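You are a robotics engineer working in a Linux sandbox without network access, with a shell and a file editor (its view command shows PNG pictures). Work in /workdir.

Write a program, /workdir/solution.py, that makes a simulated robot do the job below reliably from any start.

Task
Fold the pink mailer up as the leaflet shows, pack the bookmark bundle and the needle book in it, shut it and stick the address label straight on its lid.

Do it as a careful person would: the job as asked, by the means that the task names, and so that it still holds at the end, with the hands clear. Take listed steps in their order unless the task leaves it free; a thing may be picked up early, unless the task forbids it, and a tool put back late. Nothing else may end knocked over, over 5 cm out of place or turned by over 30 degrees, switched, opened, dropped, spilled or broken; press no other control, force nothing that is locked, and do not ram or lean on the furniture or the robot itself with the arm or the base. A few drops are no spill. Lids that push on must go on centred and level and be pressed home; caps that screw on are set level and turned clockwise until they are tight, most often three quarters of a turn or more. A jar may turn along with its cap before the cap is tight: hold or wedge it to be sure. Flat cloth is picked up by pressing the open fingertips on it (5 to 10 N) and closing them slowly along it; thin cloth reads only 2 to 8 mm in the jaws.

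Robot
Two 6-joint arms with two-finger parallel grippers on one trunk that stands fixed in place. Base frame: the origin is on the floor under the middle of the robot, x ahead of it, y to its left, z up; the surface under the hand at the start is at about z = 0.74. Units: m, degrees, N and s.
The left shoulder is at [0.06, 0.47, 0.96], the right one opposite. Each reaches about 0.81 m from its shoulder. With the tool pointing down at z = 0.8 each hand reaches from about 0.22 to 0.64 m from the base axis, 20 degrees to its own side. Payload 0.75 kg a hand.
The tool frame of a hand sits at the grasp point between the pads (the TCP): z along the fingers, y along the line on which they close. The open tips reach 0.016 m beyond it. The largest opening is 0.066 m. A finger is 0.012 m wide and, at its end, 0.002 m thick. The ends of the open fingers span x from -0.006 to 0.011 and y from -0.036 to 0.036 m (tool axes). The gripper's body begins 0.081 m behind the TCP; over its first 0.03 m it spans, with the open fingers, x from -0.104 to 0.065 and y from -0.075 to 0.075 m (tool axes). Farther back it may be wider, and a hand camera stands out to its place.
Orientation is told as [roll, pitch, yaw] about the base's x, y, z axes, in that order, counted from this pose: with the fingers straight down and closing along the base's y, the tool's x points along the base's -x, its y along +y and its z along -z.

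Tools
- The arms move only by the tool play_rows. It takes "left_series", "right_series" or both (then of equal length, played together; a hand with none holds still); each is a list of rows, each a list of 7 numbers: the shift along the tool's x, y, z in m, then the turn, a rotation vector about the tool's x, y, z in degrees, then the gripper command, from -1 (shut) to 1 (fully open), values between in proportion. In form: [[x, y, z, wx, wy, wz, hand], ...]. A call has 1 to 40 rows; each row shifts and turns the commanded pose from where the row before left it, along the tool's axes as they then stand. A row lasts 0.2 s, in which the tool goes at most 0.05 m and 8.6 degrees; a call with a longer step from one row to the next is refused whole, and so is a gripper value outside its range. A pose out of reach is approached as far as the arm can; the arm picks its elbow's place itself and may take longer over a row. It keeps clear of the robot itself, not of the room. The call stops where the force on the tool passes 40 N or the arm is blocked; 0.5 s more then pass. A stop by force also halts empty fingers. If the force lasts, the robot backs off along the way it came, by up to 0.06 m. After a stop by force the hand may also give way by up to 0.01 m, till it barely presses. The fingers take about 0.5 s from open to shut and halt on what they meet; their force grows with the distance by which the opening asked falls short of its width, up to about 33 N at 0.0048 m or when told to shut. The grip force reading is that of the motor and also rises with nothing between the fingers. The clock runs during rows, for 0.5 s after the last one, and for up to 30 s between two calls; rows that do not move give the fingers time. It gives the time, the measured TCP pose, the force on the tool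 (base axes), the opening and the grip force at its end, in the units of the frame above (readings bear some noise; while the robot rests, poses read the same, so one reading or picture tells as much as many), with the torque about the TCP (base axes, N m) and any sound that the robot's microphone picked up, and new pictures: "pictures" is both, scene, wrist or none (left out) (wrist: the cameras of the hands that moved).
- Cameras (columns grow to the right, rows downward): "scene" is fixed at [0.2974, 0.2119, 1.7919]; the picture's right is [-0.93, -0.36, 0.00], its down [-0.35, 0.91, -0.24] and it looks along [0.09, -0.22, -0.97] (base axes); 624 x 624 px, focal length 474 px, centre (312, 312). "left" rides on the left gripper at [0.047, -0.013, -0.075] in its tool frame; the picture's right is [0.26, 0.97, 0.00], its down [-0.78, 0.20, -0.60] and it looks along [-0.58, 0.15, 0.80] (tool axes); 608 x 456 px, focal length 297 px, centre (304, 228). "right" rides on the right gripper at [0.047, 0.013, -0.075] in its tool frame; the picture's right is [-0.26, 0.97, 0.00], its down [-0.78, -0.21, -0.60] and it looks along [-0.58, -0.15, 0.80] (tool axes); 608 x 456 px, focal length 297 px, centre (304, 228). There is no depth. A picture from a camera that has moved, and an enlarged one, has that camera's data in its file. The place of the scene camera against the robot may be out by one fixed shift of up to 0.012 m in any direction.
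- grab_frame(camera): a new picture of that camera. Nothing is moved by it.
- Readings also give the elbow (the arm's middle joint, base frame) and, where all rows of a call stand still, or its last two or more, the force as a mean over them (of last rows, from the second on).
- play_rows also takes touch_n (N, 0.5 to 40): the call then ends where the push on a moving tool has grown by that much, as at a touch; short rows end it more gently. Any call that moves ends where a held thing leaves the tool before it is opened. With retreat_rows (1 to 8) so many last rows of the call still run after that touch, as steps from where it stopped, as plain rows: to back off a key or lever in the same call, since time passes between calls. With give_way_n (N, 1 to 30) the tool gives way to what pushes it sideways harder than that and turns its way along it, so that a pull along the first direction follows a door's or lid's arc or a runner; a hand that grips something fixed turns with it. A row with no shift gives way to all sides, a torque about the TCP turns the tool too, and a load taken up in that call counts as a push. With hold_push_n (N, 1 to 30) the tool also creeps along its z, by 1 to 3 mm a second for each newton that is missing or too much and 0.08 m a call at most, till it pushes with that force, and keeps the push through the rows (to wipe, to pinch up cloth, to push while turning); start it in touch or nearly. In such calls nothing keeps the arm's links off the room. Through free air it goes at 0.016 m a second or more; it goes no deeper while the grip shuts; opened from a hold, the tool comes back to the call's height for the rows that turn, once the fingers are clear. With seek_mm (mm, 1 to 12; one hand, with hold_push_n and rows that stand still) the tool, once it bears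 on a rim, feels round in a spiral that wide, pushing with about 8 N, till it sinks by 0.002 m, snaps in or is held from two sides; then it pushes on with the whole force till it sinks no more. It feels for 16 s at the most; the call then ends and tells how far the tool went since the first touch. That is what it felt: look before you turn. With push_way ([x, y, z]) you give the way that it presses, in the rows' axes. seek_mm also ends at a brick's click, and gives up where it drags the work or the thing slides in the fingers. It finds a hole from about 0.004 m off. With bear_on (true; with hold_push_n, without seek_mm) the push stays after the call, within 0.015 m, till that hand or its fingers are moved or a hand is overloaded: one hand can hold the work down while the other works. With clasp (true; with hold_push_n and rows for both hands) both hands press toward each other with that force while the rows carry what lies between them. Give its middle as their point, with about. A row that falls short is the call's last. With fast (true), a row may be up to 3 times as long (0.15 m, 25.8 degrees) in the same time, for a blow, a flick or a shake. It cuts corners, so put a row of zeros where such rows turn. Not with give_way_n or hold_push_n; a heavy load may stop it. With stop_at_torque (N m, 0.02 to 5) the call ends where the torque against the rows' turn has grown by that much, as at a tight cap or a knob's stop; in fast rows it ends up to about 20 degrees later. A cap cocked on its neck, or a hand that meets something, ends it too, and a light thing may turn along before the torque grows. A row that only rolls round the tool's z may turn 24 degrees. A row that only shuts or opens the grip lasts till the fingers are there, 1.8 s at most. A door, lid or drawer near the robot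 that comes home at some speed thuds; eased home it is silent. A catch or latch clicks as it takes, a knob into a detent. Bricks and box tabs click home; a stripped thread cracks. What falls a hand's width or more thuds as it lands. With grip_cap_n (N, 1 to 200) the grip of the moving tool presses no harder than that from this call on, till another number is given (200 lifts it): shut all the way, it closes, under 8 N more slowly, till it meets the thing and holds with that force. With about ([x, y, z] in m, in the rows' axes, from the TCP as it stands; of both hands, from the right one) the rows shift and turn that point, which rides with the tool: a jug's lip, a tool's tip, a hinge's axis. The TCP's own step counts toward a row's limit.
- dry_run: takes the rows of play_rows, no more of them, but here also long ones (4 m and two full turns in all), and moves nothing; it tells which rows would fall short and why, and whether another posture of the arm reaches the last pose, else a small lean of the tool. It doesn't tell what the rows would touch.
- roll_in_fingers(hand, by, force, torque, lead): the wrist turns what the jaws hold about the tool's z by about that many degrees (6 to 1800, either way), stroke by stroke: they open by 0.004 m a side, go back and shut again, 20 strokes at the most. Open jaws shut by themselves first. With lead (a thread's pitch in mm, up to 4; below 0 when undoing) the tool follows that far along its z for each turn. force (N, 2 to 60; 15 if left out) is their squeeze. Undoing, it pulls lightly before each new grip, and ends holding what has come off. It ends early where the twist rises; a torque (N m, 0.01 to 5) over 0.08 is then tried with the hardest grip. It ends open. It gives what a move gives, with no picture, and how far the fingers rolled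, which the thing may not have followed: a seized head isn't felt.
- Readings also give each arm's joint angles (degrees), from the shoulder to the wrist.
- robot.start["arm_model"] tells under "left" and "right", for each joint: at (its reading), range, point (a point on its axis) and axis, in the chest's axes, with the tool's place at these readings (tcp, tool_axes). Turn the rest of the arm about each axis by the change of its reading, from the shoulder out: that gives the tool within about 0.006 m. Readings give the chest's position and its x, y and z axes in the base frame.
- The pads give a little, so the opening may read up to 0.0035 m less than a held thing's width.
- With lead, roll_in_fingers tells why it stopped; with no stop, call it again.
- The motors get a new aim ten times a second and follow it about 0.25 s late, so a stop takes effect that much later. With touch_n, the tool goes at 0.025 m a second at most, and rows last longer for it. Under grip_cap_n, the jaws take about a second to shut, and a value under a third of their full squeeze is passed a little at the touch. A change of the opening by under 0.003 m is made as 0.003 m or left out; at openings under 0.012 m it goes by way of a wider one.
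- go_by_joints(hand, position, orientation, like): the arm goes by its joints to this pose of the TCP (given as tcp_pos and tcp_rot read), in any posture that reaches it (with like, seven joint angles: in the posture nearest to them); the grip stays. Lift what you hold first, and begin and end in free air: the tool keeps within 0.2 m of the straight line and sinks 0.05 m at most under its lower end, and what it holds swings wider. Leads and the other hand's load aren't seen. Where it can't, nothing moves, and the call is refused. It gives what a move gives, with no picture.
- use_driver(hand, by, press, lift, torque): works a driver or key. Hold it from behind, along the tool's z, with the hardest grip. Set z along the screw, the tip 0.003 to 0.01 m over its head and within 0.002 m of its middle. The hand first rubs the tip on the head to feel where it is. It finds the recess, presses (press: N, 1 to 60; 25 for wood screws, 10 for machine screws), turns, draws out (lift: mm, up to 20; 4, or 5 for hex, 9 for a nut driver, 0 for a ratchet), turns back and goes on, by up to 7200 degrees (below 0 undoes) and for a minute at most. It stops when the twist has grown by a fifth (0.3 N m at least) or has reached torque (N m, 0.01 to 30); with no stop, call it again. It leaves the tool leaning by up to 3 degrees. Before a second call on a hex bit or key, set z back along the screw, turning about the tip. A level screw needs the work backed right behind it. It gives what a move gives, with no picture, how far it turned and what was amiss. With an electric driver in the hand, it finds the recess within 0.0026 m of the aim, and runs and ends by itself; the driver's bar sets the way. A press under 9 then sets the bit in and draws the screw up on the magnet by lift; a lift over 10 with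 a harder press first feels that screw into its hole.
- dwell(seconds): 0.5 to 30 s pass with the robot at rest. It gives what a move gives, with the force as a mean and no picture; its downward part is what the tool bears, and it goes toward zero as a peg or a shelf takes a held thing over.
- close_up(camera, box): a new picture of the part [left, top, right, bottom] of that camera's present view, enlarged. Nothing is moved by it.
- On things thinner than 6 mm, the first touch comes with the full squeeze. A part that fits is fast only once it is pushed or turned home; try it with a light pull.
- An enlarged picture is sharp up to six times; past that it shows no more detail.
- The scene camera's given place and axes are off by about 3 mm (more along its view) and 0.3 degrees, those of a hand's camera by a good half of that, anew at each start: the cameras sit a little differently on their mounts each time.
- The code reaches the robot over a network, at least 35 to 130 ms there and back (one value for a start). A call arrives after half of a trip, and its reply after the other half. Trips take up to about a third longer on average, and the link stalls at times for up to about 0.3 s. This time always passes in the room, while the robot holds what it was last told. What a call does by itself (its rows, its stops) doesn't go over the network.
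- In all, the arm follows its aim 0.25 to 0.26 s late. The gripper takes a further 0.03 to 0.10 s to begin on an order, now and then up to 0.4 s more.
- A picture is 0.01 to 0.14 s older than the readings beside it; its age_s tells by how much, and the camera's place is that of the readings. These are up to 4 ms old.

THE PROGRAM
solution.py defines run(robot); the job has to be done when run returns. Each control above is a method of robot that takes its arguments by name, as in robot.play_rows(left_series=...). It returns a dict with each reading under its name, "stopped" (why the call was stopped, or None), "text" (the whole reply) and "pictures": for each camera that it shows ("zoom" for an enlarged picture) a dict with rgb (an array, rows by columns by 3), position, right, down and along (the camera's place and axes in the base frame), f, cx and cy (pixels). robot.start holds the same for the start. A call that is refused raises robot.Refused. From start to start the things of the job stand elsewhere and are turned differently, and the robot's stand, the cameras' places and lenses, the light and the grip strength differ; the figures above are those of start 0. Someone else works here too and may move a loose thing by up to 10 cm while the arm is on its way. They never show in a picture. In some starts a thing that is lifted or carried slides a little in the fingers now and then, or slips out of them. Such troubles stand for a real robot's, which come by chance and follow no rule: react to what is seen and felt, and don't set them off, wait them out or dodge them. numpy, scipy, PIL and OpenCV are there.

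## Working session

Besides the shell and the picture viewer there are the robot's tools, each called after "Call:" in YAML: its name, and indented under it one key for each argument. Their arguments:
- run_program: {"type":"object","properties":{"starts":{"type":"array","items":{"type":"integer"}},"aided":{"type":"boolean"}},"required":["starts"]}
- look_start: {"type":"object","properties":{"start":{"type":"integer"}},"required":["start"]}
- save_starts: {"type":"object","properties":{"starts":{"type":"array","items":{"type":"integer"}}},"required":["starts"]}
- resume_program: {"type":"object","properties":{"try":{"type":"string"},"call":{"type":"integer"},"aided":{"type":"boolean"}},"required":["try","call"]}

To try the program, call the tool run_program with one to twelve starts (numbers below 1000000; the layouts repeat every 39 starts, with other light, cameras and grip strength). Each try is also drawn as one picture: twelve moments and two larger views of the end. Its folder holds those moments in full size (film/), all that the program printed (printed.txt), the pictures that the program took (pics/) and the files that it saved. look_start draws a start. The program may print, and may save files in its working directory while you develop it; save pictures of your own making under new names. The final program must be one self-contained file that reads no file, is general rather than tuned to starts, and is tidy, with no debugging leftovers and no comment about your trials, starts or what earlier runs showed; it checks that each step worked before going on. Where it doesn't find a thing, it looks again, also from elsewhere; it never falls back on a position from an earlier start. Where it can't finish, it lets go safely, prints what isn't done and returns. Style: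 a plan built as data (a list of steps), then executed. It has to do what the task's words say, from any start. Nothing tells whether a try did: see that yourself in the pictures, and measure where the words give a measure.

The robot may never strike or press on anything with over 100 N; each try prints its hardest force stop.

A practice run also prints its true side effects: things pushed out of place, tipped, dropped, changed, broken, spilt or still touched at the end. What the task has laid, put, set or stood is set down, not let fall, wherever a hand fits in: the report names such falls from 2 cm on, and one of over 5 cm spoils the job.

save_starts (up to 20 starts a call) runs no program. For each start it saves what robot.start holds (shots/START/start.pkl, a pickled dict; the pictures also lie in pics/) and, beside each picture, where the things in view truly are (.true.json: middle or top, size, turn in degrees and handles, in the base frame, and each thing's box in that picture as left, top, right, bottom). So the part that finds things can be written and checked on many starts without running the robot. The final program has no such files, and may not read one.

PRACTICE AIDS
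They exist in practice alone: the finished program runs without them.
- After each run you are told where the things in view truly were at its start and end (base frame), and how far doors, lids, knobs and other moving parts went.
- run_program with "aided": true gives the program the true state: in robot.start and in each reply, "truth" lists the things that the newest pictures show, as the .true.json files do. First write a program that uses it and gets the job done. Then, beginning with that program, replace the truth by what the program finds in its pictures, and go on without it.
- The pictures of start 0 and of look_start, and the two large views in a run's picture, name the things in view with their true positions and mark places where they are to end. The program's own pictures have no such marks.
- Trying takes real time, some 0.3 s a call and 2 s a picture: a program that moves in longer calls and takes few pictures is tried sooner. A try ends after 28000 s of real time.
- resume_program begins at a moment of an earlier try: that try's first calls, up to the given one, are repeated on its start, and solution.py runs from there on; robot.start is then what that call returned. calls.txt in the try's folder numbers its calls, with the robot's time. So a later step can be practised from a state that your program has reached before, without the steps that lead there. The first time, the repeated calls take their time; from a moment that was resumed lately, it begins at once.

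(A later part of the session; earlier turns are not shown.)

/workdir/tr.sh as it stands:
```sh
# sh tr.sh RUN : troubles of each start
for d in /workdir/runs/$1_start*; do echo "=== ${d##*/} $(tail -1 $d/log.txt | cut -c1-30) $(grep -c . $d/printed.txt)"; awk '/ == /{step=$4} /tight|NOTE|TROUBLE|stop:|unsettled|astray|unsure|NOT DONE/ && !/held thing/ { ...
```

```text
truly, at the end (base frame, m): address label middle [0.356, 0.026, 0.8], turned -86.0 degrees; label feeder middle [0.434, -0.376, 0.777], turned -79.0 degrees; pink mailer left wall top middle [0.347, 0.133, 0.8], turned to 93.3 degrees (shut 90.0, open 0.0); pink mailer left outer wall middle [0.347, 0.136, 0.771], turned to 89.5 degrees (shut 90.0, open 0.0); pink mailer left front ear middle [0.318, 0.131, 0.77], turned to 89.4 degrees (shut 90.0, open 0.0); pink mailer left inner wall middle [0.347, 0.129, 0.771], turned to 86.0 degrees (shut 90.0, open 0.0); pink mailer left lid wing middle [0.349, 0.123, 0.777], turned to 93.1 degrees (shut 90.0, open 0.0); white order tray middle [0.559, 0.359, 0.746], turned -10.0 degrees; pink mailer right wall top middle [0.358, -0.042, 0.801], turned to 89.9 degrees (shut 90.0, open 0.0); pink mailer lid middle [0.353, 0.045, 0.798], turned to 91.5 degrees (shut 90.0, open 0.0); pink mailer right front ear middle [0.328, -0.044, 0.77], turned to 89.4 degrees (shut 90.0, open 0.0); pink mailer right outer wall middle [0.358, -0.046, 0.771], turned to 89.5 degrees (shut 90.0, open 0.0); pink mailer front wall middle [0.301, 0.042, 0.771], turned to 89.3 degrees (shut 90.0, open 0.0); pink mailer tuck flap middle [0.304, 0.042, 0.77], turned to 88.1 degrees (shut 90.0, open 0.0); pink mailer right inner wall middle [0.358, -0.039, 0.772], turned to 89.4 degrees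 (shut 90.0, open 0.0); pink mailer right lid wing middle [0.358, -0.033, 0.777], turned to 93.1 degrees (shut 90.0, open 0.0)
truly, parts that move: pink mailer left wall top turns from 90 (shut) to 0 (open) degrees: -0 at the start, -0.5 to 98.4 on the way, 93.3 at the end; pink mailer left inner wall turns from 90 (shut) to 0 (open) degrees: -0 at the start, -0 to 113.6 on the way, 86 at the end; pink mailer left outer wall turns from 90 (shut) to 0 (open) degrees: -0 at the start, -5.4 to 90.5 on the way, 89.5 at the end; pink mailer left back ear turns from 90 (shut) to 0 (open) degrees: 0 at the start, -58.3 to 155.4 on the way, 89.5 at the end; pink mailer left front ear turns from 90 (shut) to 0 (open) degrees: -0 at the start, -38.8 to 166.4 on the way, 89.4 at the end; pink mailer left lid wing turns from 90 (shut) to 0 (open) degrees: 0 at the start, -1.8 to 160.1 on the way, 93.1 at the end; pink mailer right front ear turns from 90 (shut) to 0 (open) degrees: -0 at the start, -37.7 to 162.9 on the way, 89.4 at the end; pink mailer back wall turns from 90 (shut) to 0 (open) degrees: -0 at the start, -0.1 to 154.8 on the way, 91.2 at the end
calls 868 sim 1265 real 1092

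start 172: the program ran to its end; ended at 1302 s after 884 calls; force stops 0; side effects: none; picture: runs/106_start172/film.png
truly, at the start (base frame, m): pink mailer middle [0.374, -0.001, 0.741], turned -63.0 degrees; bookmark bundle middle [0.452, 0.29, 0.753], turned 86.0 degrees; pink mailer inside top [0.378, 0.001, 0.743], turned -63.0 degrees; needle book middle [0.557, 0.279, 0.753], turned 80.0 degrees; address label middle [0.418, -0.375, 0.815], turned -106.0 degrees; pink mailer left back ear middle [0.396, 0.133, 0.741], turned to 0.0 degrees (shut 90.0, open 0.0); pink mailer left inner wall middle [0.291, 0.165, 0.741], turned to -0.0 degrees (shut 90.0, open 0.0); pink mailer left wall top middle [0.305, 0.136, 0.741], turned to -0.0 degrees (shut 90.0, open 0.0); pink mailer left outer wall middle [0.32, 0.107, 0.741], turned to -0.0 degrees (shut 90.0, open 0.0); pink mailer left lid wing middle [0.472, 0.162, 0.741], turned to 0.0 degrees (shut 90.0, open 0.0); pink mailer right front ear middle [0.353, -0.135, 0.741], turned to -0.0 degrees (shut 90.0, open 0.0); white order tray middle [0.507, 0.284, 0.746], turned 84.0 degrees; pink mailer left front ear middle [0.254, 0.061, 0.741], turned to -0.0 degrees (shut 90.0, open 0.0); pink mailer back wall middle [0.447, 0.036, 0.741], turned to -0.0 degrees (shut 90.0, open 0.0); pink mailer right outer wall middle [0.428, -0.109, 0.741], turned to -0.0 degrees (shut 90.0, open 0.0); pink mailer front wall middle [0.302, -0.037, 0.741], turned to 0.0 degrees (shut 90.0, open 0.0)
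truly, at the end (base frame, m): pink mailer middle [0.347, 0.057, 0.741], turned -84.0 degrees; address label middle [0.349, 0.036, 0.8], turned -85.0 degrees; label feeder middle [0.462, -0.39, 0.777], turned -106.0 degrees; pink mailer left wall top middle [0.337, 0.144, 0.8], turned to 92.6 degrees (shut 90.0, open 0.0); pink mailer left outer wall middle [0.337, 0.147, 0.771], turned to 89.5 degrees (shut 90.0, open 0.0); white order tray middle [0.508, 0.284, 0.746], turned 84.0 degrees; pink mailer left front ear middle [0.308, 0.141, 0.77], turned to 89.4 degrees (shut 90.0, open 0.0); pink mailer left inner wall middle [0.338, 0.14, 0.772], turned to 86.7 degrees (shut 90.0, open 0.0); pink mailer left lid wing middle [0.34, 0.135, 0.777], turned to 93.1 degrees (shut 90.0, open 0.0); pink mailer lid middle [0.347, 0.057, 0.798], turned to 91.5 degrees (shut 90.0, open 0.0); pink mailer front wall middle [0.295, 0.051, 0.771], turned to 89.3 degrees (shut 90.0, open 0.0); pink mailer tuck flap middle [0.298, 0.051, 0.77], turned to 88.1 degrees (shut 90.0, open 0.0); pink mailer back wall middle [0.397, 0.062, 0.771], turned to 91.2 degrees (shut 90.0, open 0.0); pink mailer right wall top middle [0.356, -0.031, 0.8], turned to 93.3 degrees (shut 90.0, open 0.0); pink mailer right front ear middle [0.327, -0.034, 0.77], turned to 89.4 degrees (shut 90.0, open 0.0); pink mailer right outer wall middle [0.357, -0.034, 0.771], turned to 89.5 degrees (shut 90.0, open 0.0)
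truly, parts that move: pink mailer left back ear turns from 90 (shut) to 0 (open) degrees: 0 at the start, -58.3 to 160 on the way, 89.5 at the end; pink mailer left inner wall turns from 90 (shut) to 0 (open) degrees: -0 at the start, -0 to 119 on the way, 86.7 at the end; pink mailer left wall top turns from 90 (shut) to 0 (open) degrees: -0 at the start, -0.8 to 98.5 on the way, 92.6 at the end; pink mailer left outer wall turns from 90 (shut) to 0 (open) degrees: -0 at the start, -4.1 to 90.5 on the way, 89.5 at the end; pink mailer left lid wing turns from 90 (shut) to 0 (open) degrees: 0 at the start, -1 to 159.4 on the way, 93.1 at the end; pink mailer right front ear turns from 90 (shut) to 0 (open) degrees: -0 at the start, -34.8 to 161.7 on the way, 89.4 at the end; pink mailer left front ear turns from 90 (shut) to 0 (open) degrees: -0 at the start, -36 to 163.9 on the way, 89.4 at the end; pink mailer back wall turns from 90 (shut) to 0 (open) degrees: -0 at the start, -0 to 154.8 on the way, 91.2 at the end
calls 884 sim 1302 real 1086
```

```bash
cd /workdir; sh tr.sh 106; for d in runs/106_start*; do echo "${d##*/} $(awk '/== 20/{p=1} p' $d/log.txt | grep 'label plan\|label held\|label laid\|label on' | cut -d' ' -f3- | sed 's/label //' | tr '\n' '|')"; done
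```

```text
=== 106_start156 911 1338 == end 1
  step19 782 1138 unsure 952 32
=== 106_start157 948 1370 == end 1
  step5 297 433 tight place 8
=== 106_start159 854 1268 == end 1
  step3 174 264 tight way right -7
  step5 273 415 tight place 5
  step7 343 519 tight place 5
=== 106_start160 890 1281 == end 1
  step19 791 1121 NOT DONE shut the lid
  step19 794 1121 unsure 1161 13
=== 106_start162 924 1298 == end 1
=== 106_start163 875 1242 == end 2
  step18 727 1034 TROUBLE the needle book has moved
  step18 729 1034 NOT DONE pack the needle book
=== 106_start165 902 1395 == end 1
=== 106_start166 870 1277 == end 1
=== 106_start168 878 1319 == end 1
=== 106_start169 901 1350 == end 1
=== 106_start171 868 1265 == end 1
=== 106_start172 884 1302 == end 1
  step22 849 1238 NOTE 6 right hand out of reach, approached as far as the arm can: row 4 (row 4: the arm would meet the robot's body;
106_start156 plan 16 -20 1 35|held 0.82 (1.1,1.1,-1.7)|== 21 lay the on the lid|laid 0.9 (0.9,7.2,1.0)|on 1.0 (0.8,4.2,-0.1)|on 1.0 (0.8,4.3,0.0)|
106_start157 plan 16 0 -1 50|held 0.92 (2.9,1.8,-6.7)|== 21 lay the on the lid|laid 0.9 (-2.2,2.4,-0.7)|on 1.0 (-2.3,2.5,-0.8)|on 1.0 (-2.4,2.5,-1.1)|
106_start159 plan 16 -20 1 50|held 0.85 (1.2,-0.8,-3.7)|== 21 lay the on the lid|laid 0.85 (1.5,1.5,0.9)|on 1.0 (2.5,-0.6,0.8)|on 1.0 (2.5,-0.3,0.7)|
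106_start160 plan 16 0 -1 50|held 0.88 (2.5,-3.4,0.8)|== 21 lay the on the lid|laid 0.85 (-0.9,1.6,-0.5)|on 1.0 (-0.9,1.7,-0.2)|on 1.0 (-0.8,1.6,-0.4)|
106_start162 plan 16 -20 1 50|held 0.9 (2.8,0.9,-4.9)|== 21 lay the on the lid|laid 0.75 (-0.0,2.4,0.7)|on 1.0 (-0.0,1.8,0.4)|on 1.0 (-0.0,1.7,0.7)|
106_start163 plan 16 0 1 50|held 0.95 (5.9,2.8,-0.6)|== 21 lay the on the lid|laid 0.88 (0.5,0.8,0.9)|on 1.0 (0.8,0.7,0.2)|on 1.0 (0.7,0.0,0.0)|
106_start165 plan 16 0 1 50|held 0.92 (-0.4,5.3,0.2)|== 21 lay the on the lid|laid 0.9 (0.7,0.1,-0.8)|on 1.0 (1.7,-1.2,-0.4)|on 1.0 (1.6,-1.0,-0.7)|
106_start166 plan 16 -20 1 50|held 0.92 (-2.8,-3.7,-4.4)|== 21 lay the on the lid|laid 0.68 (-0.7,3.7,-0.0)|on 1.0 (-0.7,2.5,-0.8)|on 1.0 (-0.7,2.5,-0.6)|
106_start168 plan 16 -20 1 50|held 0.9 (-1.4,-1.7,-1.9)|== 21 lay the on the lid|laid 0.88 (0.0,-0.0,0.0)|on 1.0 (-0.0,-0.5,0.1)|on 1.0 (-0.0,-0.7,-0.0)|
106_start169 plan 16 0 1 50|held 0.95 (1.8,5.4,-3.2)|== 21 lay the on the lid|laid 0.9 (2.2,1.5,-0.8)|on 1.0 (2.0,-1.7,-1.1)|on 1.0 (1.8,-1.1,-1.5)|
106_start171 plan 16 -20 1 50|held 0.95 (0.8,3.0,-1.7)|== 21 lay the on the lid|laid 0.95 (-0.7,1.7,0.8)|on 1.0 (-0.0,1.6,-0.2)|on 1.0 (-0.1,1.7,-0.0)|
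106_start172 plan 16 0 1 50|held 0.92 (1.7,3.1,1.1)|== 21 lay the on the lid|laid 0.9 (1.5,-1.2,-0.9)|on 1.0 (1.7,-1.8,-0.7)|on 1.0 (1.8,-1.8,-0.7)|
```

```bash
cd /workdir; echo "--- 160 shut"; awk '/== 19/{p=1} /== 20/{p=0} p' runs/106_start160/log.txt | cut -c1-150 | tail -18; echo "--- 163 needle book"; awk '/== 18/{p=1} /== 19/{p=0} p' runs/106_start163/log.txt | cut -c1-130 | head -16; echo "--- 171 right side"; awk '/== 12/{p=1} /== 13/{p=0} p' runs/106_start171/log.txt | cut -c1-150 | tail -14; echo "--- clicks"; for d in runs/106_start*; do echo -n "${d##*start}:$(grep -c 'heard.*click' $d/log.txt) "; done
```

```text
--- 160 shut
778 1110 home 74 lag[ 3 -7 -3] F[-2  1 11]
779 1112 home 80 lag[ 5 -7 -1] F[-1  1 13]
780 1114 home 86 lag[ 7 -7  2] F[ 6  5 12]
781 1116 home 91 lag[ 7 -6  1] F[-3  1 10]
785 1118 look (-2.8,-25.6,2.7) err(-0.4,7.8,0.4) 738/22
785 1118 peer left 24
791 1121 look (0.3,0.0,-0.1) err(-0.0,7.8,0.3) 997/14 lid=92/82(e91,s1)
791 1121 look (1.2,-0.3,-0.1) err(0.8,7.6,0.3) 1158/11 lid=82/82(e70,s1)
791 1121 NOT DONE shut the lid
794 1121 look (-0.6,0.3,-0.0) err(0.2,7.8,0.3) 1161/13 lid=82/82(e82,s1) tuck=103/97(e103,s0) LW=94/92(e94,s15) RW=93/999(e93,s15)
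794 1121 unsure 1161 13
794 1121 peer right 24
798 1130 look (0.4,-0.0,-0.0)  1597/17 lid=81/999(e82,s1) tuck=103/999(e103,s0) LW=94/999(e94,s15) RW=93/999(e93,s15)
798 1130 dab 16 (20, 15, 90)
805 1139 look (-2.9,-0.6,-0.1) err(-0.1,7.7,0.2) 1084/4 tuck=100/88(e103,s1)
805 1139 peer left 24
811 1144 look (0.8,-0.1,-0.0) err(0.7,7.6,0.1) 1151/13 lid=89/92(e81,s1)
811 1144 look (0.8,-0.1,-0.0) err(0.7,7.6,0.1) 1156/10 lid=89/92(e70,s1) tuck=103/88(e103,s5)
--- 163 needle book
717 1020 == 18 pack the needle book
721 1027 look (1.2,-1.2,0.3) err(0.6,1.6,-0.4) 889/31 lid=-34/999(e-34,s2)
723 1027 thing needle book err(-0.7,-3.8,179.7) z753 0
723 1027 find needle book 1.0
727 1034 thing needle book err(40.2,-43.7,159.9) z753 0
727 1034 again needle book 0.02 42 21
727 1034 TROUBLE the needle book has moved
729 1034 thing needle book err(-222.5,153.9,93.6) z753 0
729 1034 packed 0.0 [82. 94.]
729 1034 NOT DONE pack the needle book
733 1038 look (-0.0,-0.0,0.0) err(0.6,1.6,-0.4) 902/31 lid=-35/999(e-34,s2)
735 1038 thing needle book err(0.4,-4.4,179.0) z753 0
735 1038 find needle book 1.0
738 1044 thing needle book err(-1.2,-1.7,178.8) z753 0
738 1044 again needle book 0.98 3 0
741 1048 pinch needle book 51.0
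--- 171 right side
542 803 roll lag[ 4  2 -3] F[11 -9  4]
543 805 shut 16.9 lag[ 8  4 -3] F[-13   6   1]
544 806 shut 8.6 lag[ 5  3 -3] F[-15   8   1]
545 808 down 8.3 False lag[ 5  3 -4] F[-13   8   1]
546 809 down 8.6 False lag[ 5  3 -9] F[ 14 -11  13]
547 810 down 9.4 False lag[  5   3 -12] F[ 14 -13  16]
548 811 heard: click
548 811 down 10.1 True lag[  5   3 -13] F[ 8 -8 17]
553 816 look (-3.5,-1.0,0.4) err(3.8,1.7,-0.2) 885/20 RO=89/90(e90,s1) RT=81/79(e90,s10) RI=93/100(e90,s10)
553 816 look (-3.4,-1.1,0.3) err(3.9,1.7,-0.2) 892/20 RO=90/90(e52,s1) RT=77/79(e54,s10) RI=83/100(e62,s11)
559 820 look (-0.4,0.2,0.1) err(3.5,1.9,-0.1) 782/19
562 827 pressed True
565 827 look (0.1,-0.5,-0.1) err(3.6,1.4,-0.3) 781/20 RO=87/90(e90,s10) RT=87/89(e90,s11) RI=87/90(e90,s11)
565 827 look (0.2,-0.6,-0.2) err(3.7,1.3,-0.3) 793/20 RO=88/90(e52,s12) RT=76/89(e54,s11) RI=81/90(e62,s11)
--- clicks
156:2 157:2 159:2 160:2 162:2 163:2 165:2 166:2 168:2 169:2 171:2 172:2 
```

```bash
cd /workdir && python3 tmp/ends.py 106 && awk '/== 3 /{p=1} /== 4 /{p=0} p' runs/106_start159/log.txt | cut -c1-150 | head -24; sed -n '/== 22/,/== 23/p' runs/106_start172/log.txt | cut -c1-220
```

```text
170 261 == 3 raise the front wall
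173 261 look (0.1,-0.1,0.0) err(0.1,-2.0,0.2) 1313/24
174 264 tight way right -7
178 270 look (1.5,-0.8,0.0) err(0.4,-1.9,0.2) 1602/30 front=1/0(e-0,s1)
180 275 by joints [ 0.   1.8  0.3  0.8  0.1 -0.7]
186 280 look (-0.2,-0.0,-0.0) err(0.2,-2.0,0.2) 1350/19 LFE=0/0(e-0,s3)
187 283 lag [ 0.3 -0.6 -0. ]
188 286 pinch L front ear 51.6
189 289 pried 49.9 lag[-2 -2  0] F[-13  -6  15]
194 293 look (8.8,3.1,-0.5) err(0.5,-2.0,0.7) 1554/34 LFE=12/12(e4,s3)
196 300 by joints [-0.2  0.3 -0.1  0.8  0.6 -1. ]
204 313 look (-0.0,0.3,0.0) err(0.4,-1.7,0.8) 1098/24
205 315 hold right lag[-2  1  0] F[-6  4 11]
208 315 look (1.1,-0.5,-0.1) err(0.4,-1.4,0.7) 1076/24
212 324 pinch front ear 1.9
213 325 lift 10 1.9 lag[-1  1  2] F[-4 -7  0]
214 327 lift 25 2.2 lag[-2  5  3] F[ 3  0 -1]
215 329 lift 45 2.2 lag[-2  5  4] F[  6   7 -14]
216 331 lift 70 1.9 lag[ 0 -3  3] F[  4   5 -13]
217 333 lift 92 1.9 lag[  2 -13   2] F[ -2 -12   3]
222 339 look (1.2,0.8,-3.1) err(-0.2,-1.9,0.6) 1185/24 front=43/43(e45,s0) lid=-31/-31(e-31,s1)
837 1207 == 22 let go of the label
837 1207 dab 5 (44, 35, 0)
849 1238 NOTE 6 right hand out of reach, approached as far as the arm can: row 4 (row 4: the arm would meet the robot's body; short by 0.004 m and 0.0 degrees)
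853 1245 by joints [ 0.   1.6 -0.1 -0.3 -0.   0.1]
855 1250 peer left 24
861 1254 look (-0.8,-0.0,-0.0) err(1.1,-2.7,-0.2) 1265/14 tuck=101/88(e101,s5)
863 1254 thing label err(1.8,-3.3,0.1) z800 3
863 1254 label on 1.0 (1.7,-1.8,-0.7)
863 1254 == 23 rub the label down
```

View /workdir/tmp/sheet.png

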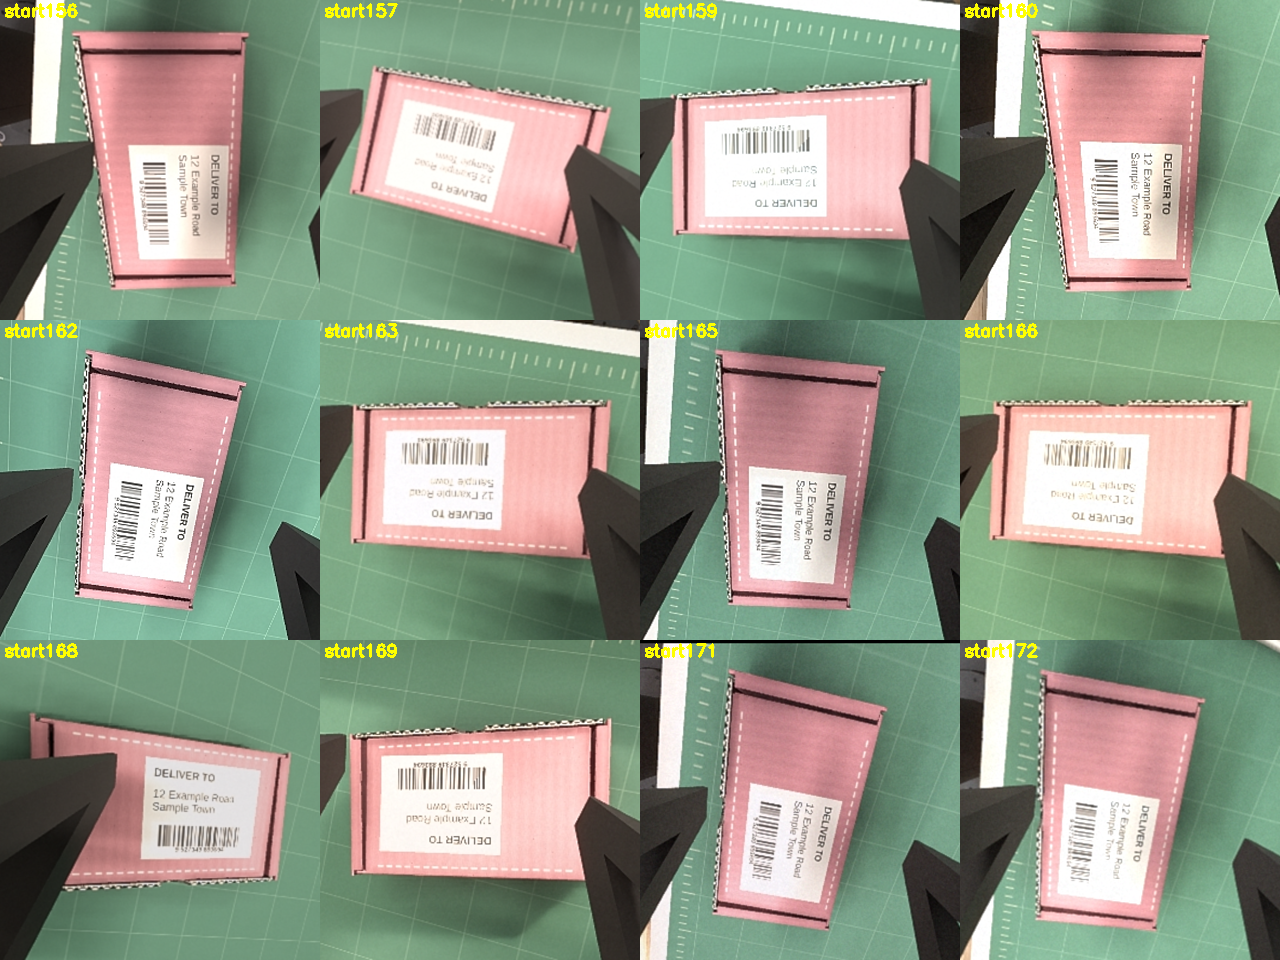

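```bash
cd /workdir && python3 final.py && wc solution.py && ls && ls tmp | head -80
```

```text
2820 lines
  2820  14287 109749 solution.py
build.py
dev
final.py
fk.sh
last.sh
mk.sh
pics
runs
shots
solution.py
src
start0
tmp
tr.sh
a.png
a102.pkl
a130.pkl
a133.pkl
a157.pkl
all.py
b.png
backdone.pkl
c1.py
cal.py
cal2.py
cal_075_start10.pkl
cal_075_start17.pkl
cal_075_start2.pkl
cal_075_start24.pkl
cal_075_start3.pkl
cal_075_start33.pkl
cal_079_start10.pkl
cal_079_start12.pkl
cal_079_start17.pkl
cal_079_start21.pkl
cal_079_start28.pkl
cal_079_start33.pkl
cal_079_start36.pkl
cal_079_start5.pkl
cls.py
col.py
creased.pkl
done.pkl
dp.py
e1.py
e2.py
e3.py
e4.py
e5.py
e6.py
e_vision_old.py
ears.pkl
ears4.pkl
ed1.py
ed2.py
ed3.py
ed4.py
ed5.py
ends.py
ex_ear.py
f1.py
f139.pkl
f150.pkl
f2.py
f3.py
f4.py
fake_solution.py
final_out.py
final_v1.py
fits_new.pkl
fits_old.pkl
fk.txt
fk_all.txt
fr.py
frontdone.pkl
g.py
g1.py
g2.py
g3.py
geo.py
h1.py
h2.py
h3.py
held.pkl
hooked.pkl
hookedL.pkl
hookedR.pkl
keep.py
l1.py
l2.py
lab.py
laid.pkl
landedR.pkl
lastpics.py
```

```bash
cd /workdir && sed -n 1,700p solution.py
```

```text
"""Folds the pink mailer, packs it, shuts it and sticks the address label on its lid.

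Lengths are in mm, angles in degrees, forces in N; a pose is a 4 x 4 matrix. The mailer's frame lies on the table
under the middle of its base, with X to its right and Y toward its lid. The job is the list PLAN at the end.
"""

import re
from collections import namedtuple

import cv2
import numpy as np
from scipy.optimize import least_squares
from scipy.spatial import cKDTree
from scipy.spatial.transform import Rotation


# ----------------------------------------------------------------------------------------------------------------------
# Poses
# ----------------------------------------------------------------------------------------------------------------------

EX, EY, EZ = np.eye(3)
DOWN = np.diag([-1.0, 1, -1])


def sind(a):
    return np.sin(np.radians(a))


def cosd(a):
    return np.cos(np.radians(a))


def atan2d(y, x):
    return np.degrees(np.arctan2(y, x))


def wrap(a):
    return (a + 180) % 360 - 180


def unit(v):
    return np.array(v, float) / np.linalg.norm(v)


def pose(p=(0, 0, 0), R=None):
    T = np.eye(4)
    T[:3, 3] = p
    if R is not None:
        T[:3, :3] = R
    return T


def shift(x, y, z):
    return pose((x, y, z))


def Rx(a):
    c, n = cosd(a), sind(a)
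    return np.array([[1, 0, 0, 0], [0, c, -n, 0], [0, n, c, 0], [0, 0, 0, 1.0]])


def Ry(a):
    c, n = cosd(a), sind(a)
    return np.array([[c, 0, n, 0], [0, 1, 0, 0], [-n, 0, c, 0], [0, 0, 0, 1.0]])


def Rz(a):
    c, n = cosd(a), sind(a)
    return np.array([[c, -n, 0, 0], [n, c, 0, 0], [0, 0, 1, 0], [0, 0, 0, 1.0]])


def rotation(vector):
    return cv2.Rodrigues(np.radians(np.array(vector, float)))[0]


def rotvec(R):
    return Rotation.from_matrix(R).as_rotvec(degrees=True)


def twist(x):
    return pose(x[:3], rotation(x[3:6]))


def inv(T):
    return pose(-T[:3, :3].T @ T[:3, 3], T[:3, :3].T)


def at(T, points):
    return np.asarray(points, float) @ T[:3, :3].T + T[:3, 3]


def yaw_of(T):
    return atan2d(T[1, 0], T[0, 0])


def between(A, B, t):
    return pose(A[:3, 3] * (1 - t) + B[:3, 3] * t, A[:3, :3] @ rotation(t * rotvec(A[:3, :3].T @ B[:3, :3])))


def apart(A, B):
    """The distance and the angle between two poses."""
    return (
        np.linalg.norm(A[:3, 3] - B[:3, 3]),
        np.degrees(np.arccos(np.clip((np.sum(A[:3, :3] * B[:3, :3]) - 1) / 2, -1, 1)))
    )


def up(T, d):
    return shift(0, 0, d) @ T


def back(T, d):
    return T @ shift(0, 0, -d)


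def moved(T, frame, *d):
    """T shifted by d along the axes of frame."""
    return pose(frame[:3, :3] @ d) @ T


def hand(point, along, closing, camera, offset=0):
    """The pose of the fingertips, with the big camera housing toward camera.

    The place that lies offset from their middle along the closing line is at point.
    """
    z = unit(along)
    y = unit(np.array(closing, float) - z * np.dot(closing, z))
    T = pose(point, np.c_[np.cross(y, z), y, z]) @ shift(0, -offset, 0)
    return T @ Rz(180) if T[:3, 0] @ camera > 0 else T


def lean(tilt, azimuth):
    return np.array([-sind(tilt) * cosd(azimuth), -sind(tilt) * sind(azimuth), -cosd(tilt)])


def outline(polygon, step):
    """Points along a polygon and its direction at each."""
    points, ways = [], []
    polygon = np.array(polygon, float)
    for a, b in zip(polygon, np.roll(polygon, -1, 0)):
        n = max(1, int(np.linalg.norm(b - a) / step))
        points.append(a + np.outer((np.arange(n) + 0.5) / n, b - a))
        ways.append(np.tile(unit(b - a), (n, 1)))
    return np.vstack(points), np.vstack(ways)


# ----------------------------------------------------------------------------------------------------------------------
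# Arm kinematics
# ----------------------------------------------------------------------------------------------------------------------

HANDS = 'left', 'right'
SIDE = {'left': -1, 'right': 1}
OTHER = {'left': 'right', 'right': 'left'}
SHOULDER = {'left': np.array([60.0, 470, 960]), 'right': np.array([60.0, -470, 960])}
UPPER, ELBOW, FORE, WRIST = 300.0, 59.6, 300.0, 199.8
LIMITS = np.array([[-175, 175], [-104, 70], [2, 178], [-175, 175], [-105, 126], [-175, 175.0]])
TIP = shift(2.5, 0, 16)  # the middle of the fingertips, seen from the TCP


def read_pose(reply, h):
    return pose(
        np.array(reply[h + '_tcp_pos']) * 1000,
        Rotation.from_euler('xyz', reply[h + '_tcp_rot'], degrees=True).as_matrix() @ DOWN
    )


def read_joints(reply, h):
    sg = SIDE[h]
    return np.array(reply[h + '_joint angles'])[[0, 1, 3, 4, 5, 6]] * [sg, 1, 1, sg, 1, sg]


def links(h, q):
    """The frames behind the six joints; the last one is the TCP's."""
    waist = pose(SHOULDER[h]) @ Rz(q[0])
    upper = waist @ Ry(q[1])
    elbow = upper @ shift(ELBOW, 0, UPPER) @ Ry(q[2])
    fore = elbow @ shift(0, 0, FORE) @ Rz(q[3])
    wrist = fore @ Ry(q[4])
    return waist, upper, elbow, fore, wrist, wrist @ Rz(q[5]) @ shift(0, 0, WRIST)


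def fk(h, q):
    return links(h, q)[5]


def jacobian(h, q, point):
    """The speed of a point of the hand and the axis of turn for each joint."""
    frames = links(h, q)
    axes = np.array([F[:3, k] for F, k in zip(frames, (2, 1, 1, 2, 1, 2))])
    return np.cross(axes, point - np.array([F[:3, 3] for F in frames])).T, axes.T


def ik(h, T):
    """The two postures that put the TCP at T, with the wrist bent either way; none if it is too far."""
    w = T[:3, 3] - WRIST * T[:3, 2] - SHOULDER[h]
    reach = np.linalg.norm(w)
    upper = np.hypot(UPPER, ELBOW)
    kink = atan2d(ELBOW, UPPER)
    if not 50 < reach < upper + FORE - 0.5:
        return []
    bend = np.degrees(np.arccos((reach ** 2 - upper ** 2 - FORE ** 2) / (2 * upper * FORE)))
    arm = [
        atan2d(w[1], w[0]),
        atan2d(np.hypot(w[0], w[1]), w[2]) - atan2d(FORE * sind(bend), upper + FORE * cosd(bend)) - kink,
        bend + kink
    ]
    R = (Rz(arm[0]) @ Ry(arm[1] + arm[2]))[:3, :3].T @ T[:3, :3]
    a, b, c = atan2d(R[1, 2], R[0, 2]), atan2d(np.hypot(R[0, 2], R[1, 2]), R[2, 2]), atan2d(R[2, 1], -R[2, 0])
    return [np.array([*arm, a, b, c]), np.array([*arm, wrap(a + 180), -b, wrap(c + 180)])]


def refine(h, T, q):
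    """The posture next to q that puts the TCP at T."""
    for _ in range(3):
        F = fk(h, q)
        speed, axes = jacobian(h, q, F[:3, 3])
        J = np.vstack([np.radians(speed), 3 * axes])
        miss = np.r_[T[:3, 3] - F[:3, 3], 3 * rotvec(T[:3, :3] @ F[:3, :3].T)]
        q = q + np.linalg.solve(J.T @ J + 0.05 * np.eye(6), J.T @ miss)
    return q


# ----------------------------------------------------------------------------------------------------------------------
# Driving the soft arms
# ----------------------------------------------------------------------------------------------------------------------

PLAY = np.array([0.13, 0.60, 0.35, 0.12, 0.12, 0.10])  # how far friction lets each joint trail its command
STIFFNESS = np.radians([150, 530, 450, 156, 74, 21.0]) * 1000  # N mm a degree


class Trouble(Exception):
    """A step went otherwise than it should."""


class OutOfReach(Trouble):
    """An arm cannot take a pose."""


class Refusal(Trouble):
    """The robot would not do what it was told."""


# A way is a list of poses and of these. What is left out stays as it is.
To = namedtuple('To', 'pose width force', defaults=(None, None))
Swing = namedtuple('Swing', 'posture')
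Grip = namedtuple('Grip', 'width rows', defaults=(3,))
Push = namedtuple('Push', 'down')


class Arm:
    """One arm. Its posture reads q, is wanted at q_wanted and is commanded to q_told."""

    def __init__(self, h, reply):
        self.h = h
        self.offset = self.usual_offset = np.zeros(6)
        self.mount = np.eye(4)
        self.heading = np.zeros(6)
        self.holds = None
        self.carries = None
        self.held_width = 0
        self.told = []
        self.q_expected = None
        self.read(reply)
        self.width = self.opening
        self.resync()

    def read(self, reply):
        self.q = refine(self.h, read_pose(reply, self.h), read_joints(reply, self.h))
        self.opening = reply[self.h + '_opening'] * 1000

    def resync(self):
        self.q_told = self.q.copy()
        self.q_wanted = self.q.copy()
        self.force = np.zeros(3)

    def tip(self, q=None):
        return fk(self.h, (self.q if q is None else q) + self.offset) @ TIP

    def goal(self):
        return self.tip(self.q_wanted)

    def lag(self):
        return (self.goal() - self.tip())[:3, 3]

    def is_gripping(self):
        return self.opening > self.width + 2.5

    def correct(self, change):
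        """Takes note that in this posture the hand is truly off by change."""
        q = self.q + self.offset
        self.offset = refine(self.h, change @ fk(self.h, q), q) - self.q

    def lacking(self, way):
        """The push along way that would take the fingertips to where they are wanted."""
        J = way @ jacobian(self.h, self.q + self.offset, self.tip()[:3, 3])[0]
        return way @ self.lag() / np.radians(J @ (J / STIFFNESS))

    def solve(self, T, near=None, bend=0):
        """The posture for a pose of the fingertips: with the wrist bent that way, or else next to near."""
        found = [q - self.offset for q in ik(self.h, T @ inv(TIP))]
        found = [q for q in found if np.all(q > LIMITS[:, 0] + 1.5) and np.all(q < LIMITS[:, 1] - 1.5)]
        if not found:
            raise OutOfReach(f'the {self.h} hand cannot reach {T[:3, 3].round()}')
        near = self.q_wanted if near is None else near
        return min(found, key=lambda q: -bend * q[4] if bend else np.abs(q - near).sum())

    def swing(self, start, end):
        """Postures from start to end, a row apart. The forearm rolls only while the wrist is bent."""
        t = np.linspace(0, 1, 101)
        fine = start + np.outer(t, end - start)
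        share = np.cumsum(np.minimum(np.abs(fine[:, 4]), 20) ** 2 + 1)
        roll = start[3] + (end[3] - start[3]) * (share - share[0]) / (share[-1] - share[0])
        fine[:, 5] = np.clip(fine[:, 5] + fine[:, 3] - roll, -173, 173)
        fine[:, 3] = roll
        tips = [self.tip(q) for q in fine[::10]]
        gaps = np.array([apart(A, B) for A, B in zip(tips, tips[1:])])
        rows = np.r_[
            0, np.cumsum(np.max([gaps[:, 0] / 35, gaps[:, 1] / 6.5, np.abs(np.diff(fine[::10], axis=0)).max(1) / 9], 0))
        ] + t[::10] * 1e-6
        picks = np.interp(np.linspace(0, rows[-1], int(rows[-1]) + 2)[1:], rows, t[::10])
        return np.array([np.interp(picks, t, joint) for joint in fine.T]).T

    def line(self, q, end, speed, turn):
        """Postures along the straight line from q to the pose end, each with its share of the way."""
        start = self.tip(q)
        length, angle = apart(start, end)
        n = np.ceil(max(length / (speed * 0.2), angle / (turn * 0.2), 1))
        t = 0
        while t < 1 - 1e-9:
            step = min(1 / n, 1 - t)
            while np.abs((ahead := self.solve(between(start, end, t + step), q)) - q).max() >= 9:
                step /= 2
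                if step < 0.02 / n:
                    raise OutOfReach(f'the {self.h} wrist cannot follow to {end[:3, 3].round()}')
            t, q = t + step, ahead
            yield t, q

    def plan(self, way, speed, turn):
        """The posture, opening and force for each row of a way."""
        states = [(self.q_wanted, self.width, self.force)]
        for part in way:
            q, width, force = states[-1]
            if isinstance(part, Grip):
                states += [(q, part.width, force)] * part.rows
            elif isinstance(part, Push):
                states += [(q, width, force * (1 - t) - t * part.down * EZ) for t in (1 / 3, 2 / 3, 1)]
            elif isinstance(part, Swing):
                states += [(x, width, force) for x in self.swing(q, part.posture)]
            else:
                part = part if isinstance(part, To) else To(part)
                wider = 0 if part.width is None else part.width - width
                end = force if part.force is None else np.array(part.force, float)
                states += [
                    (x, width + t * wider, force * (1 - t) + t * end) for t, x in self.line(q, part.pose, speed, turn)
                ]
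        return states[1:]

    def rows(self, states):
        """The rows that lead the soft, sticky joints through these states."""
        rows = []
        self.q_expected = self.q.copy()
        self.told = []
        for q, width, force in states:
            load = jacobian(self.h, q + self.offset, self.tip(q)[:3, 3])[0].T @ force / STIFFNESS
            change = (
                np.where(np.abs(q - self.q_wanted) > 0.03, q - self.q_wanted, load)
                if force.any()
                else q - self.q_expected
            )
            moving = np.abs(change) > (0.005 if force.any() else 0.03)
            self.heading = np.where(moving, np.sign(change), self.heading)
            self.q_expected = np.where(moving, q, self.q_expected)
            told = q + PLAY * self.heading + load
            start = fk(self.h, self.q_told)
            length, angle = apart(start, fk(self.h, told))
            excess = max(length / 48, angle / 8.3)
            if excess > 1:
                told = self.q_told + (told - self.q_told) * 0.97 / excess
            step = inv(start) @ fk(self.h, told)
            rows.append(np.r_[step[:3, 3] / 1000, rotvec(step[:3, :3]), np.clip(width / 33 - 1, -1, 1)].tolist())
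            self.q_told, self.q_wanted, self.force, self.width = told, q, force, width
            self.told.append(told)
        return rows

    def trim(self):
        """Learns from a move through free air how far the robot's command has drifted from q_told."""
        drift = between(np.eye(4), inv(fk(self.h, self.q_expected)) @ fk(self.h, self.q), 0.7)
        self.q_told = refine(self.h, fk(self.h, self.q_told) @ drift, self.q_told)


class Rig:
    """The robot and what is known of the things before it."""

    def __init__(self, robot):
        self.robot = robot
        self.arm = {h: Arm(h, robot.start) for h in HANDS}
        self.scene = robot.start['pictures']['scene']
        self.scene_pose = camera_pose(self.scene)
        self.mailer = WORK_AREA
        self.folds = dict.fromkeys(PANELS, 0)
        self.things = {}
        self.far_end = 575
        self.clicked = False
        self.locked = set()

    def call(self, name, **arguments):
        try:
            reply = getattr(self.robot, name)(**arguments)
        except self.robot.Refused as reason:
            raise Refusal(f'the robot refused: {reason}') from None
        if 'left_tcp_pos' in reply:
            for arm in self.arm.values():
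                arm.read(reply)
        self.clicked |= 'click' in reply.get('text', '')
        return reply

    def play(self, states, free=False, wait=0, **options):
        """Plays rows for one or both hands. Any stop lets both arms go slack, so their pushes are taken up again."""
        n = max(map(len, states.values())) + wait
        states = {h: x + x[-1:] * (n - len(x)) for h, x in states.items()}
        done = breaks = 0
        while done < n:
            reply = self.call(
                'play_rows',
                **{h + '_series': self.arm[h].rows(x[done:done + 40]) for h, x in states.items()},
                **options
            )
            stop, short = reply['stopped'], re.search('out of reach.*?row (\\d+)', reply['text'])
            if not stop and not short:
                done += 40
                continue
            breaks += 1
            if breaks > 6 or (stop and 'left the tool' not in stop):
                for arm in self.arm.values():
                    arm.resync()
                raise Trouble('a hand was stopped')
            if stop:
                for arm in self.arm.values():
                    arm.q_told = arm.q.copy()
                idle = {
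                    h + '_series': arm.rows([(arm.q_wanted, arm.width, arm.force)] * 2)
                    for h, arm in self.arm.items()
                    if h not in states
                }
                if idle:
                    self.call('play_rows', **idle)
                done = min(done + int(re.search('row (\\d+)', stop + ' row 1')[1]) - 1, n - 1)
            else:
                for h in states:
                    self.arm[h].q_told = self.arm[h].told[int(short[1]) - 1]
                done += int(short[1])
        for h in states:
            arm = self.arm[h]
            length, angle = apart(arm.tip(), arm.goal())
            if length > 45 or angle > 15 or abs(arm.q[3] - arm.q_wanted[3]) > 100:
                arm.resync()
                raise Trouble(f'the {h} hand is not where it was sent')
            if free and not arm.force.any():
                arm.trim()

    def move(self, h, *way, speed=60, turn=25, **how):
        """Takes one hand along a way. Rows cannot tell which way a wrist is to bend, so the joints take that part."""
        arm = self.arm[h]
        states = arm.plan(way, speed, turn)
        while True:
            bends = np.array([q[4] for q, _, _ in states]) * np.sign(arm.q_wanted[4])
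            beyond = np.flatnonzero(bends < -7)
            if not len(beyond):
                return self.play({h: states}, **how)
            before = np.flatnonzero(bends[:beyond[0]] > 7)
            states, first = states[beyond[0]:], states[:before.max(initial=-1) + 1]
            if first:
                self.play({h: first}, free=True)
            self.go_by_joints(h, states[0][0])

    def go_by_joints(self, h, q):
        arm = self.arm[h]
        T = fk(h, q)
        sg = SIDE[h]
        turn = Rotation.from_matrix(T[:3, :3] @ DOWN).as_euler('xyz', degrees=True)
        reply = self.call(
            'go_by_joints',
            hand=h,
            position=(T[:3, 3] / 1000).tolist(),
            orientation=turn.tolist(),
            like=np.insert(q * [sg, 1, 1, sg, 1, sg], 2, 0).tolist()
        )
        arm.resync()
        if reply['stopped']:
            raise Trouble(f'the {h} arm was stopped')
        arm.q_told, arm.q_wanted = q, q

    def settle(self, h):
        """Brings a free hand to rest where it is wanted."""
        arm = self.arm[h]
        for _ in range(4):
            self.move(h, Grip(arm.width, 2), free=True)
            length, angle = apart(arm.tip(), arm.goal())
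            if length < 3 and angle < 1:
                return
        if length > 10:
            raise Trouble(f'something is in the way of the {h} hand')


# ----------------------------------------------------------------------------------------------------------------------
# The mailer
# ----------------------------------------------------------------------------------------------------------------------

TABLE = 740
THICK = 2.8
LETTER = {'left': 'L ', 'right': 'R '}


def mirrored(half):
    return half + [(-x, y) for x, y in half[::-1]]


def make_panels():
    """For each panel: its parent, a point on its crease, the way from there into it, and its outline when flat."""
    ear = [(87.4, 54.5), (130.5, 54.5), (134.6, 58.8), (134.6, 92.3), (109.5, 106.7), (87.4, 108.2)]
    panels = {
        'base': (None, None, None, mirrored([(90.8, -51.5), (90.8, 51.5)])),
        'front': (
            'base',
            (0, -51.5),
            (0, -1),
            mirrored([(0.01, -99.3), (5.5, -100.8), (9.5, -104.8), (11, -110.3), (88, -110.3), (88, -51.5)])
        ),
        'back': ('base', (0, 51.5), (0, 1), mirrored([(88, 51.5), (88, 110.5)])),
        'lid': ('back', (0, 110.5), (0, 1), mirrored([(80, 110.5), (80, 209.9)])),
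        'tuck': (
            'lid',
            (0, 209.9),
            (0, 1),
            mirrored([(74.8, 209.9), (74.8, 241), (73, 248.8), (68.2, 255.8), (61.2, 260.3), (53, 262)])
        )
    }
    for h in HANDS:
        side, sg = LETTER[h], SIDE[h]
        flaps = [
            ('front ear', 'front', 87.4, [(x, -y) for x, y in ear[::-1]]),
            ('back ear', 'back', 87.4, ear),
            ('outer', 'base', 90.8, [(90.8, -53), (149.8, -53), (149.8, 53), (90.8, 53)]),
            ('top', side + 'outer', 149.8, [(149.8, -48.7), (156.6, -48.7), (156.6, 48.7), (149.8, 48.7)]),
            (
                'inner',
                side + 'top',
                156.6,
                [
                    (156.6, -48.4), (213.3, -45.6), (213.3, -10), (216.2, -8), (216.2, 8), (213.3, 10), (213.3, 45.6),
                    (156.6, 48.4)
                ]
            ),
            (
                'wing',
                'lid',
                79.5,
                [
                    (79.5, 112), (86.5, 113.7), (94.7, 117), (102.7, 122.2), (112.7, 131.6), (120.6, 141.6),
                    (129.1, 155), (129.1, 185.5), (79.5, 203)
                ]
            )
        ]
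        for name, parent, crease, polygon in flaps:
            panels[side + name] = parent, (sg * crease, 0), (sg, 0), [(sg * x, y) for x, y in polygon][::sg]
    return panels


PANELS = make_panels()


def folded(name, folds):
    """Takes points of the flat panel to where they are with these crease angles."""
    parent, point, way, _ = PANELS[name]
    if parent is None:
        return np.eye(4)
    crease = shift(*point, THICK / 2)
    return folded(parent, folds) @ crease @ pose(
        R=rotation(folds.get(name, 0) * np.array([way[1], -way[0], 0]))
    ) @ inv(crease)


def fill(polygon, step=8):
    low, high = np.min(polygon, 0), np.max(polygon, 0)
    grid = np.mgrid[low[0]:high[0]:step, low[1]:high[1]:step].reshape(2, -1).T
    inside = [p for p in grid if cv2.pointPolygonTest(np.array(polygon, 'f4'), tuple(p.tolist()), False) >= 0]
    points = np.vstack([*inside, outline(polygon, step)[0]])
    return np.c_[points, np.full(len(points), THICK / 2)]


CARD = {name: fill(panel[3]) for name, panel in PANELS.items()}


def card_points(folds):
    return np.vstack([at(folded(name, folds), points) for name, points in CARD.items()])


def on_table(x, y, yaw):
    return shift(x, y, TABLE) @ Rz(yaw)


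# ----------------------------------------------------------------------------------------------------------------------
# Room for the hands
# ----------------------------------------------------------------------------------------------------------------------


def shell(x, y, z, step=14):
    """Points on the faces of a box."""
    axes = [np.linspace(a, b, int((b - a) / step) + 2) for a, b in (x, y, z)]
    points = np.array(np.meshgrid(*axes)).reshape(3, -1).T
    return points[np.any([np.isin(points[:, i], axes[i][[0, -1]]) for i in range(3)], 0)]


def finger_points():
    points = []
    for depth in (0, 10, 22, 36, 53, 70, 85):
        across = np.linspace(
            np.interp(depth, [0, 75], [-5.8, -32]), np.interp(depth, [0, 55, 70], [5.8, 16, 26]), 2 + depth // 30
        )
        points += [(x, y, -depth) for x in across for y in (0, np.interp(depth, [0, 53, 70], [2.2, 24, 26]))]
    return np.array(points)


FINGER = finger_points()
BODY = np.vstack(
    [
        shell((-32, 20), (-77, 77), (-117, -88)), shell((20, 62), (-30, 30), (-108, -83)),
        shell((-122, -60), (-27, 27), (-155, -110)), shell((-30, 26), (-28, 28), (-235, -117), 20)
    ]
)
FOREARM = shell((-25, 25), (-25, 25), (-300, 10), 25)
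PLATFORM = shift(-130, 0, 825), np.array([300, 700, 40])  # what the arms stand on: middle and half sizes


def fingers(width):
    one = FINGER + [0, max(width, 0) / 2, 0]
    return np.vstack([one, one * [1, -1, 1]])


def arm_points(h, q, width):
    frames = links(h, q)
    return np.vstack([at(frames[5] @ TIP, np.vstack([fingers(width), BODY])), at(frames[3], FOREARM)])


def box_room(box, points):
    d = np.abs(at(inv(box[0]), points)) - box[1]
    return (np.linalg.norm(np.maximum(d, 0), axis=1) + np.minimum(d.max(1), 0)).min()


def leaflet_room(rig, points):
    """The leaflet leans away from the far end of the work area."""
    return ((points - [rig.far_end, 0, TABLE]) @ [-sind(60), 0, cosd(60)]).min()


def ease(rig, h, poses, avoid=None, touch=None, width=66):
    """Rates how much room and reach a hand has along these poses, and tells which way its wrist must bend.

    avoid holds further points to keep away from; touch names a thing that the fingers may meet.
    """
    poses = [x.pose if isinstance(x, To) else x for x in poses]
    path = [between(A, B, t) for A, B in zip(poses, poses[1:]) for t in (0, 0.25, 0.5, 0.75)] + poses[-1:]
    postures = [ik(h, T @ inv(TIP)) for T in path]
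    if not all(postures):
        return -99, 0
    q = np.array(postures) - rig.arm[h].offset
    spare = np.min(
        [np.minimum(q - LIMITS[:, 0], LIMITS[:, 1] - q).min(2), np.abs(q[..., 4]) - 10, (q[..., 2] - 25) / 2], 0
    ).min(0)
    spare[np.abs(np.diff(q, axis=0, prepend=q[:1])).max((0, 2)) > 90] = -50
    body, tips = [np.vstack([at(T, points) for T in path[::2]]) for points in (BODY, fingers(width))]
    room = [box_room(PLATFORM, body), 2 * (body[:, 2].min() - TABLE), leaflet_room(rig, body) + 25] + [
        box_room(box, body) for box in rig.things.values()
    ] + [3 * box_room(box, tips) for name, box in rig.things.items() if name != touch]
    if avoid is not None:
        room.append(avoid.query(np.vstack([body, tips]), distance_upper_bound=60)[0].min() - 8)
    way = np.argmax(np.minimum(spare, 12) + 4 * (np.array([1, -1]) * rig.arm[h].q_wanted[4] > 0))
    return min(2 * spare.max(), *room), (1, -1)[way]


def first_good(options, rate, enough=16):
    """The rating and the first option that rates well enough, or else the best one."""
    best = -np.inf, None
    for option in options:
        rating = rate(option)
        if rating >= enough:
            return enough, option
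        if rating > best[0]:
            best = rating, option
    return best


def place_for(rig, work):
    """A rating and a place for the mailer with room for work: pairs of a hand and poses in the mailer's frame."""
    card = card_points(rig.folds)
    best = [-np.inf]
    grid = [
        (x, y, yaw)
        for x in (370, 355, 385, 340, 305, 290)
        for y in range(-100, 221, 10)
        for yaw in (-90, -100, -80, -110)
```

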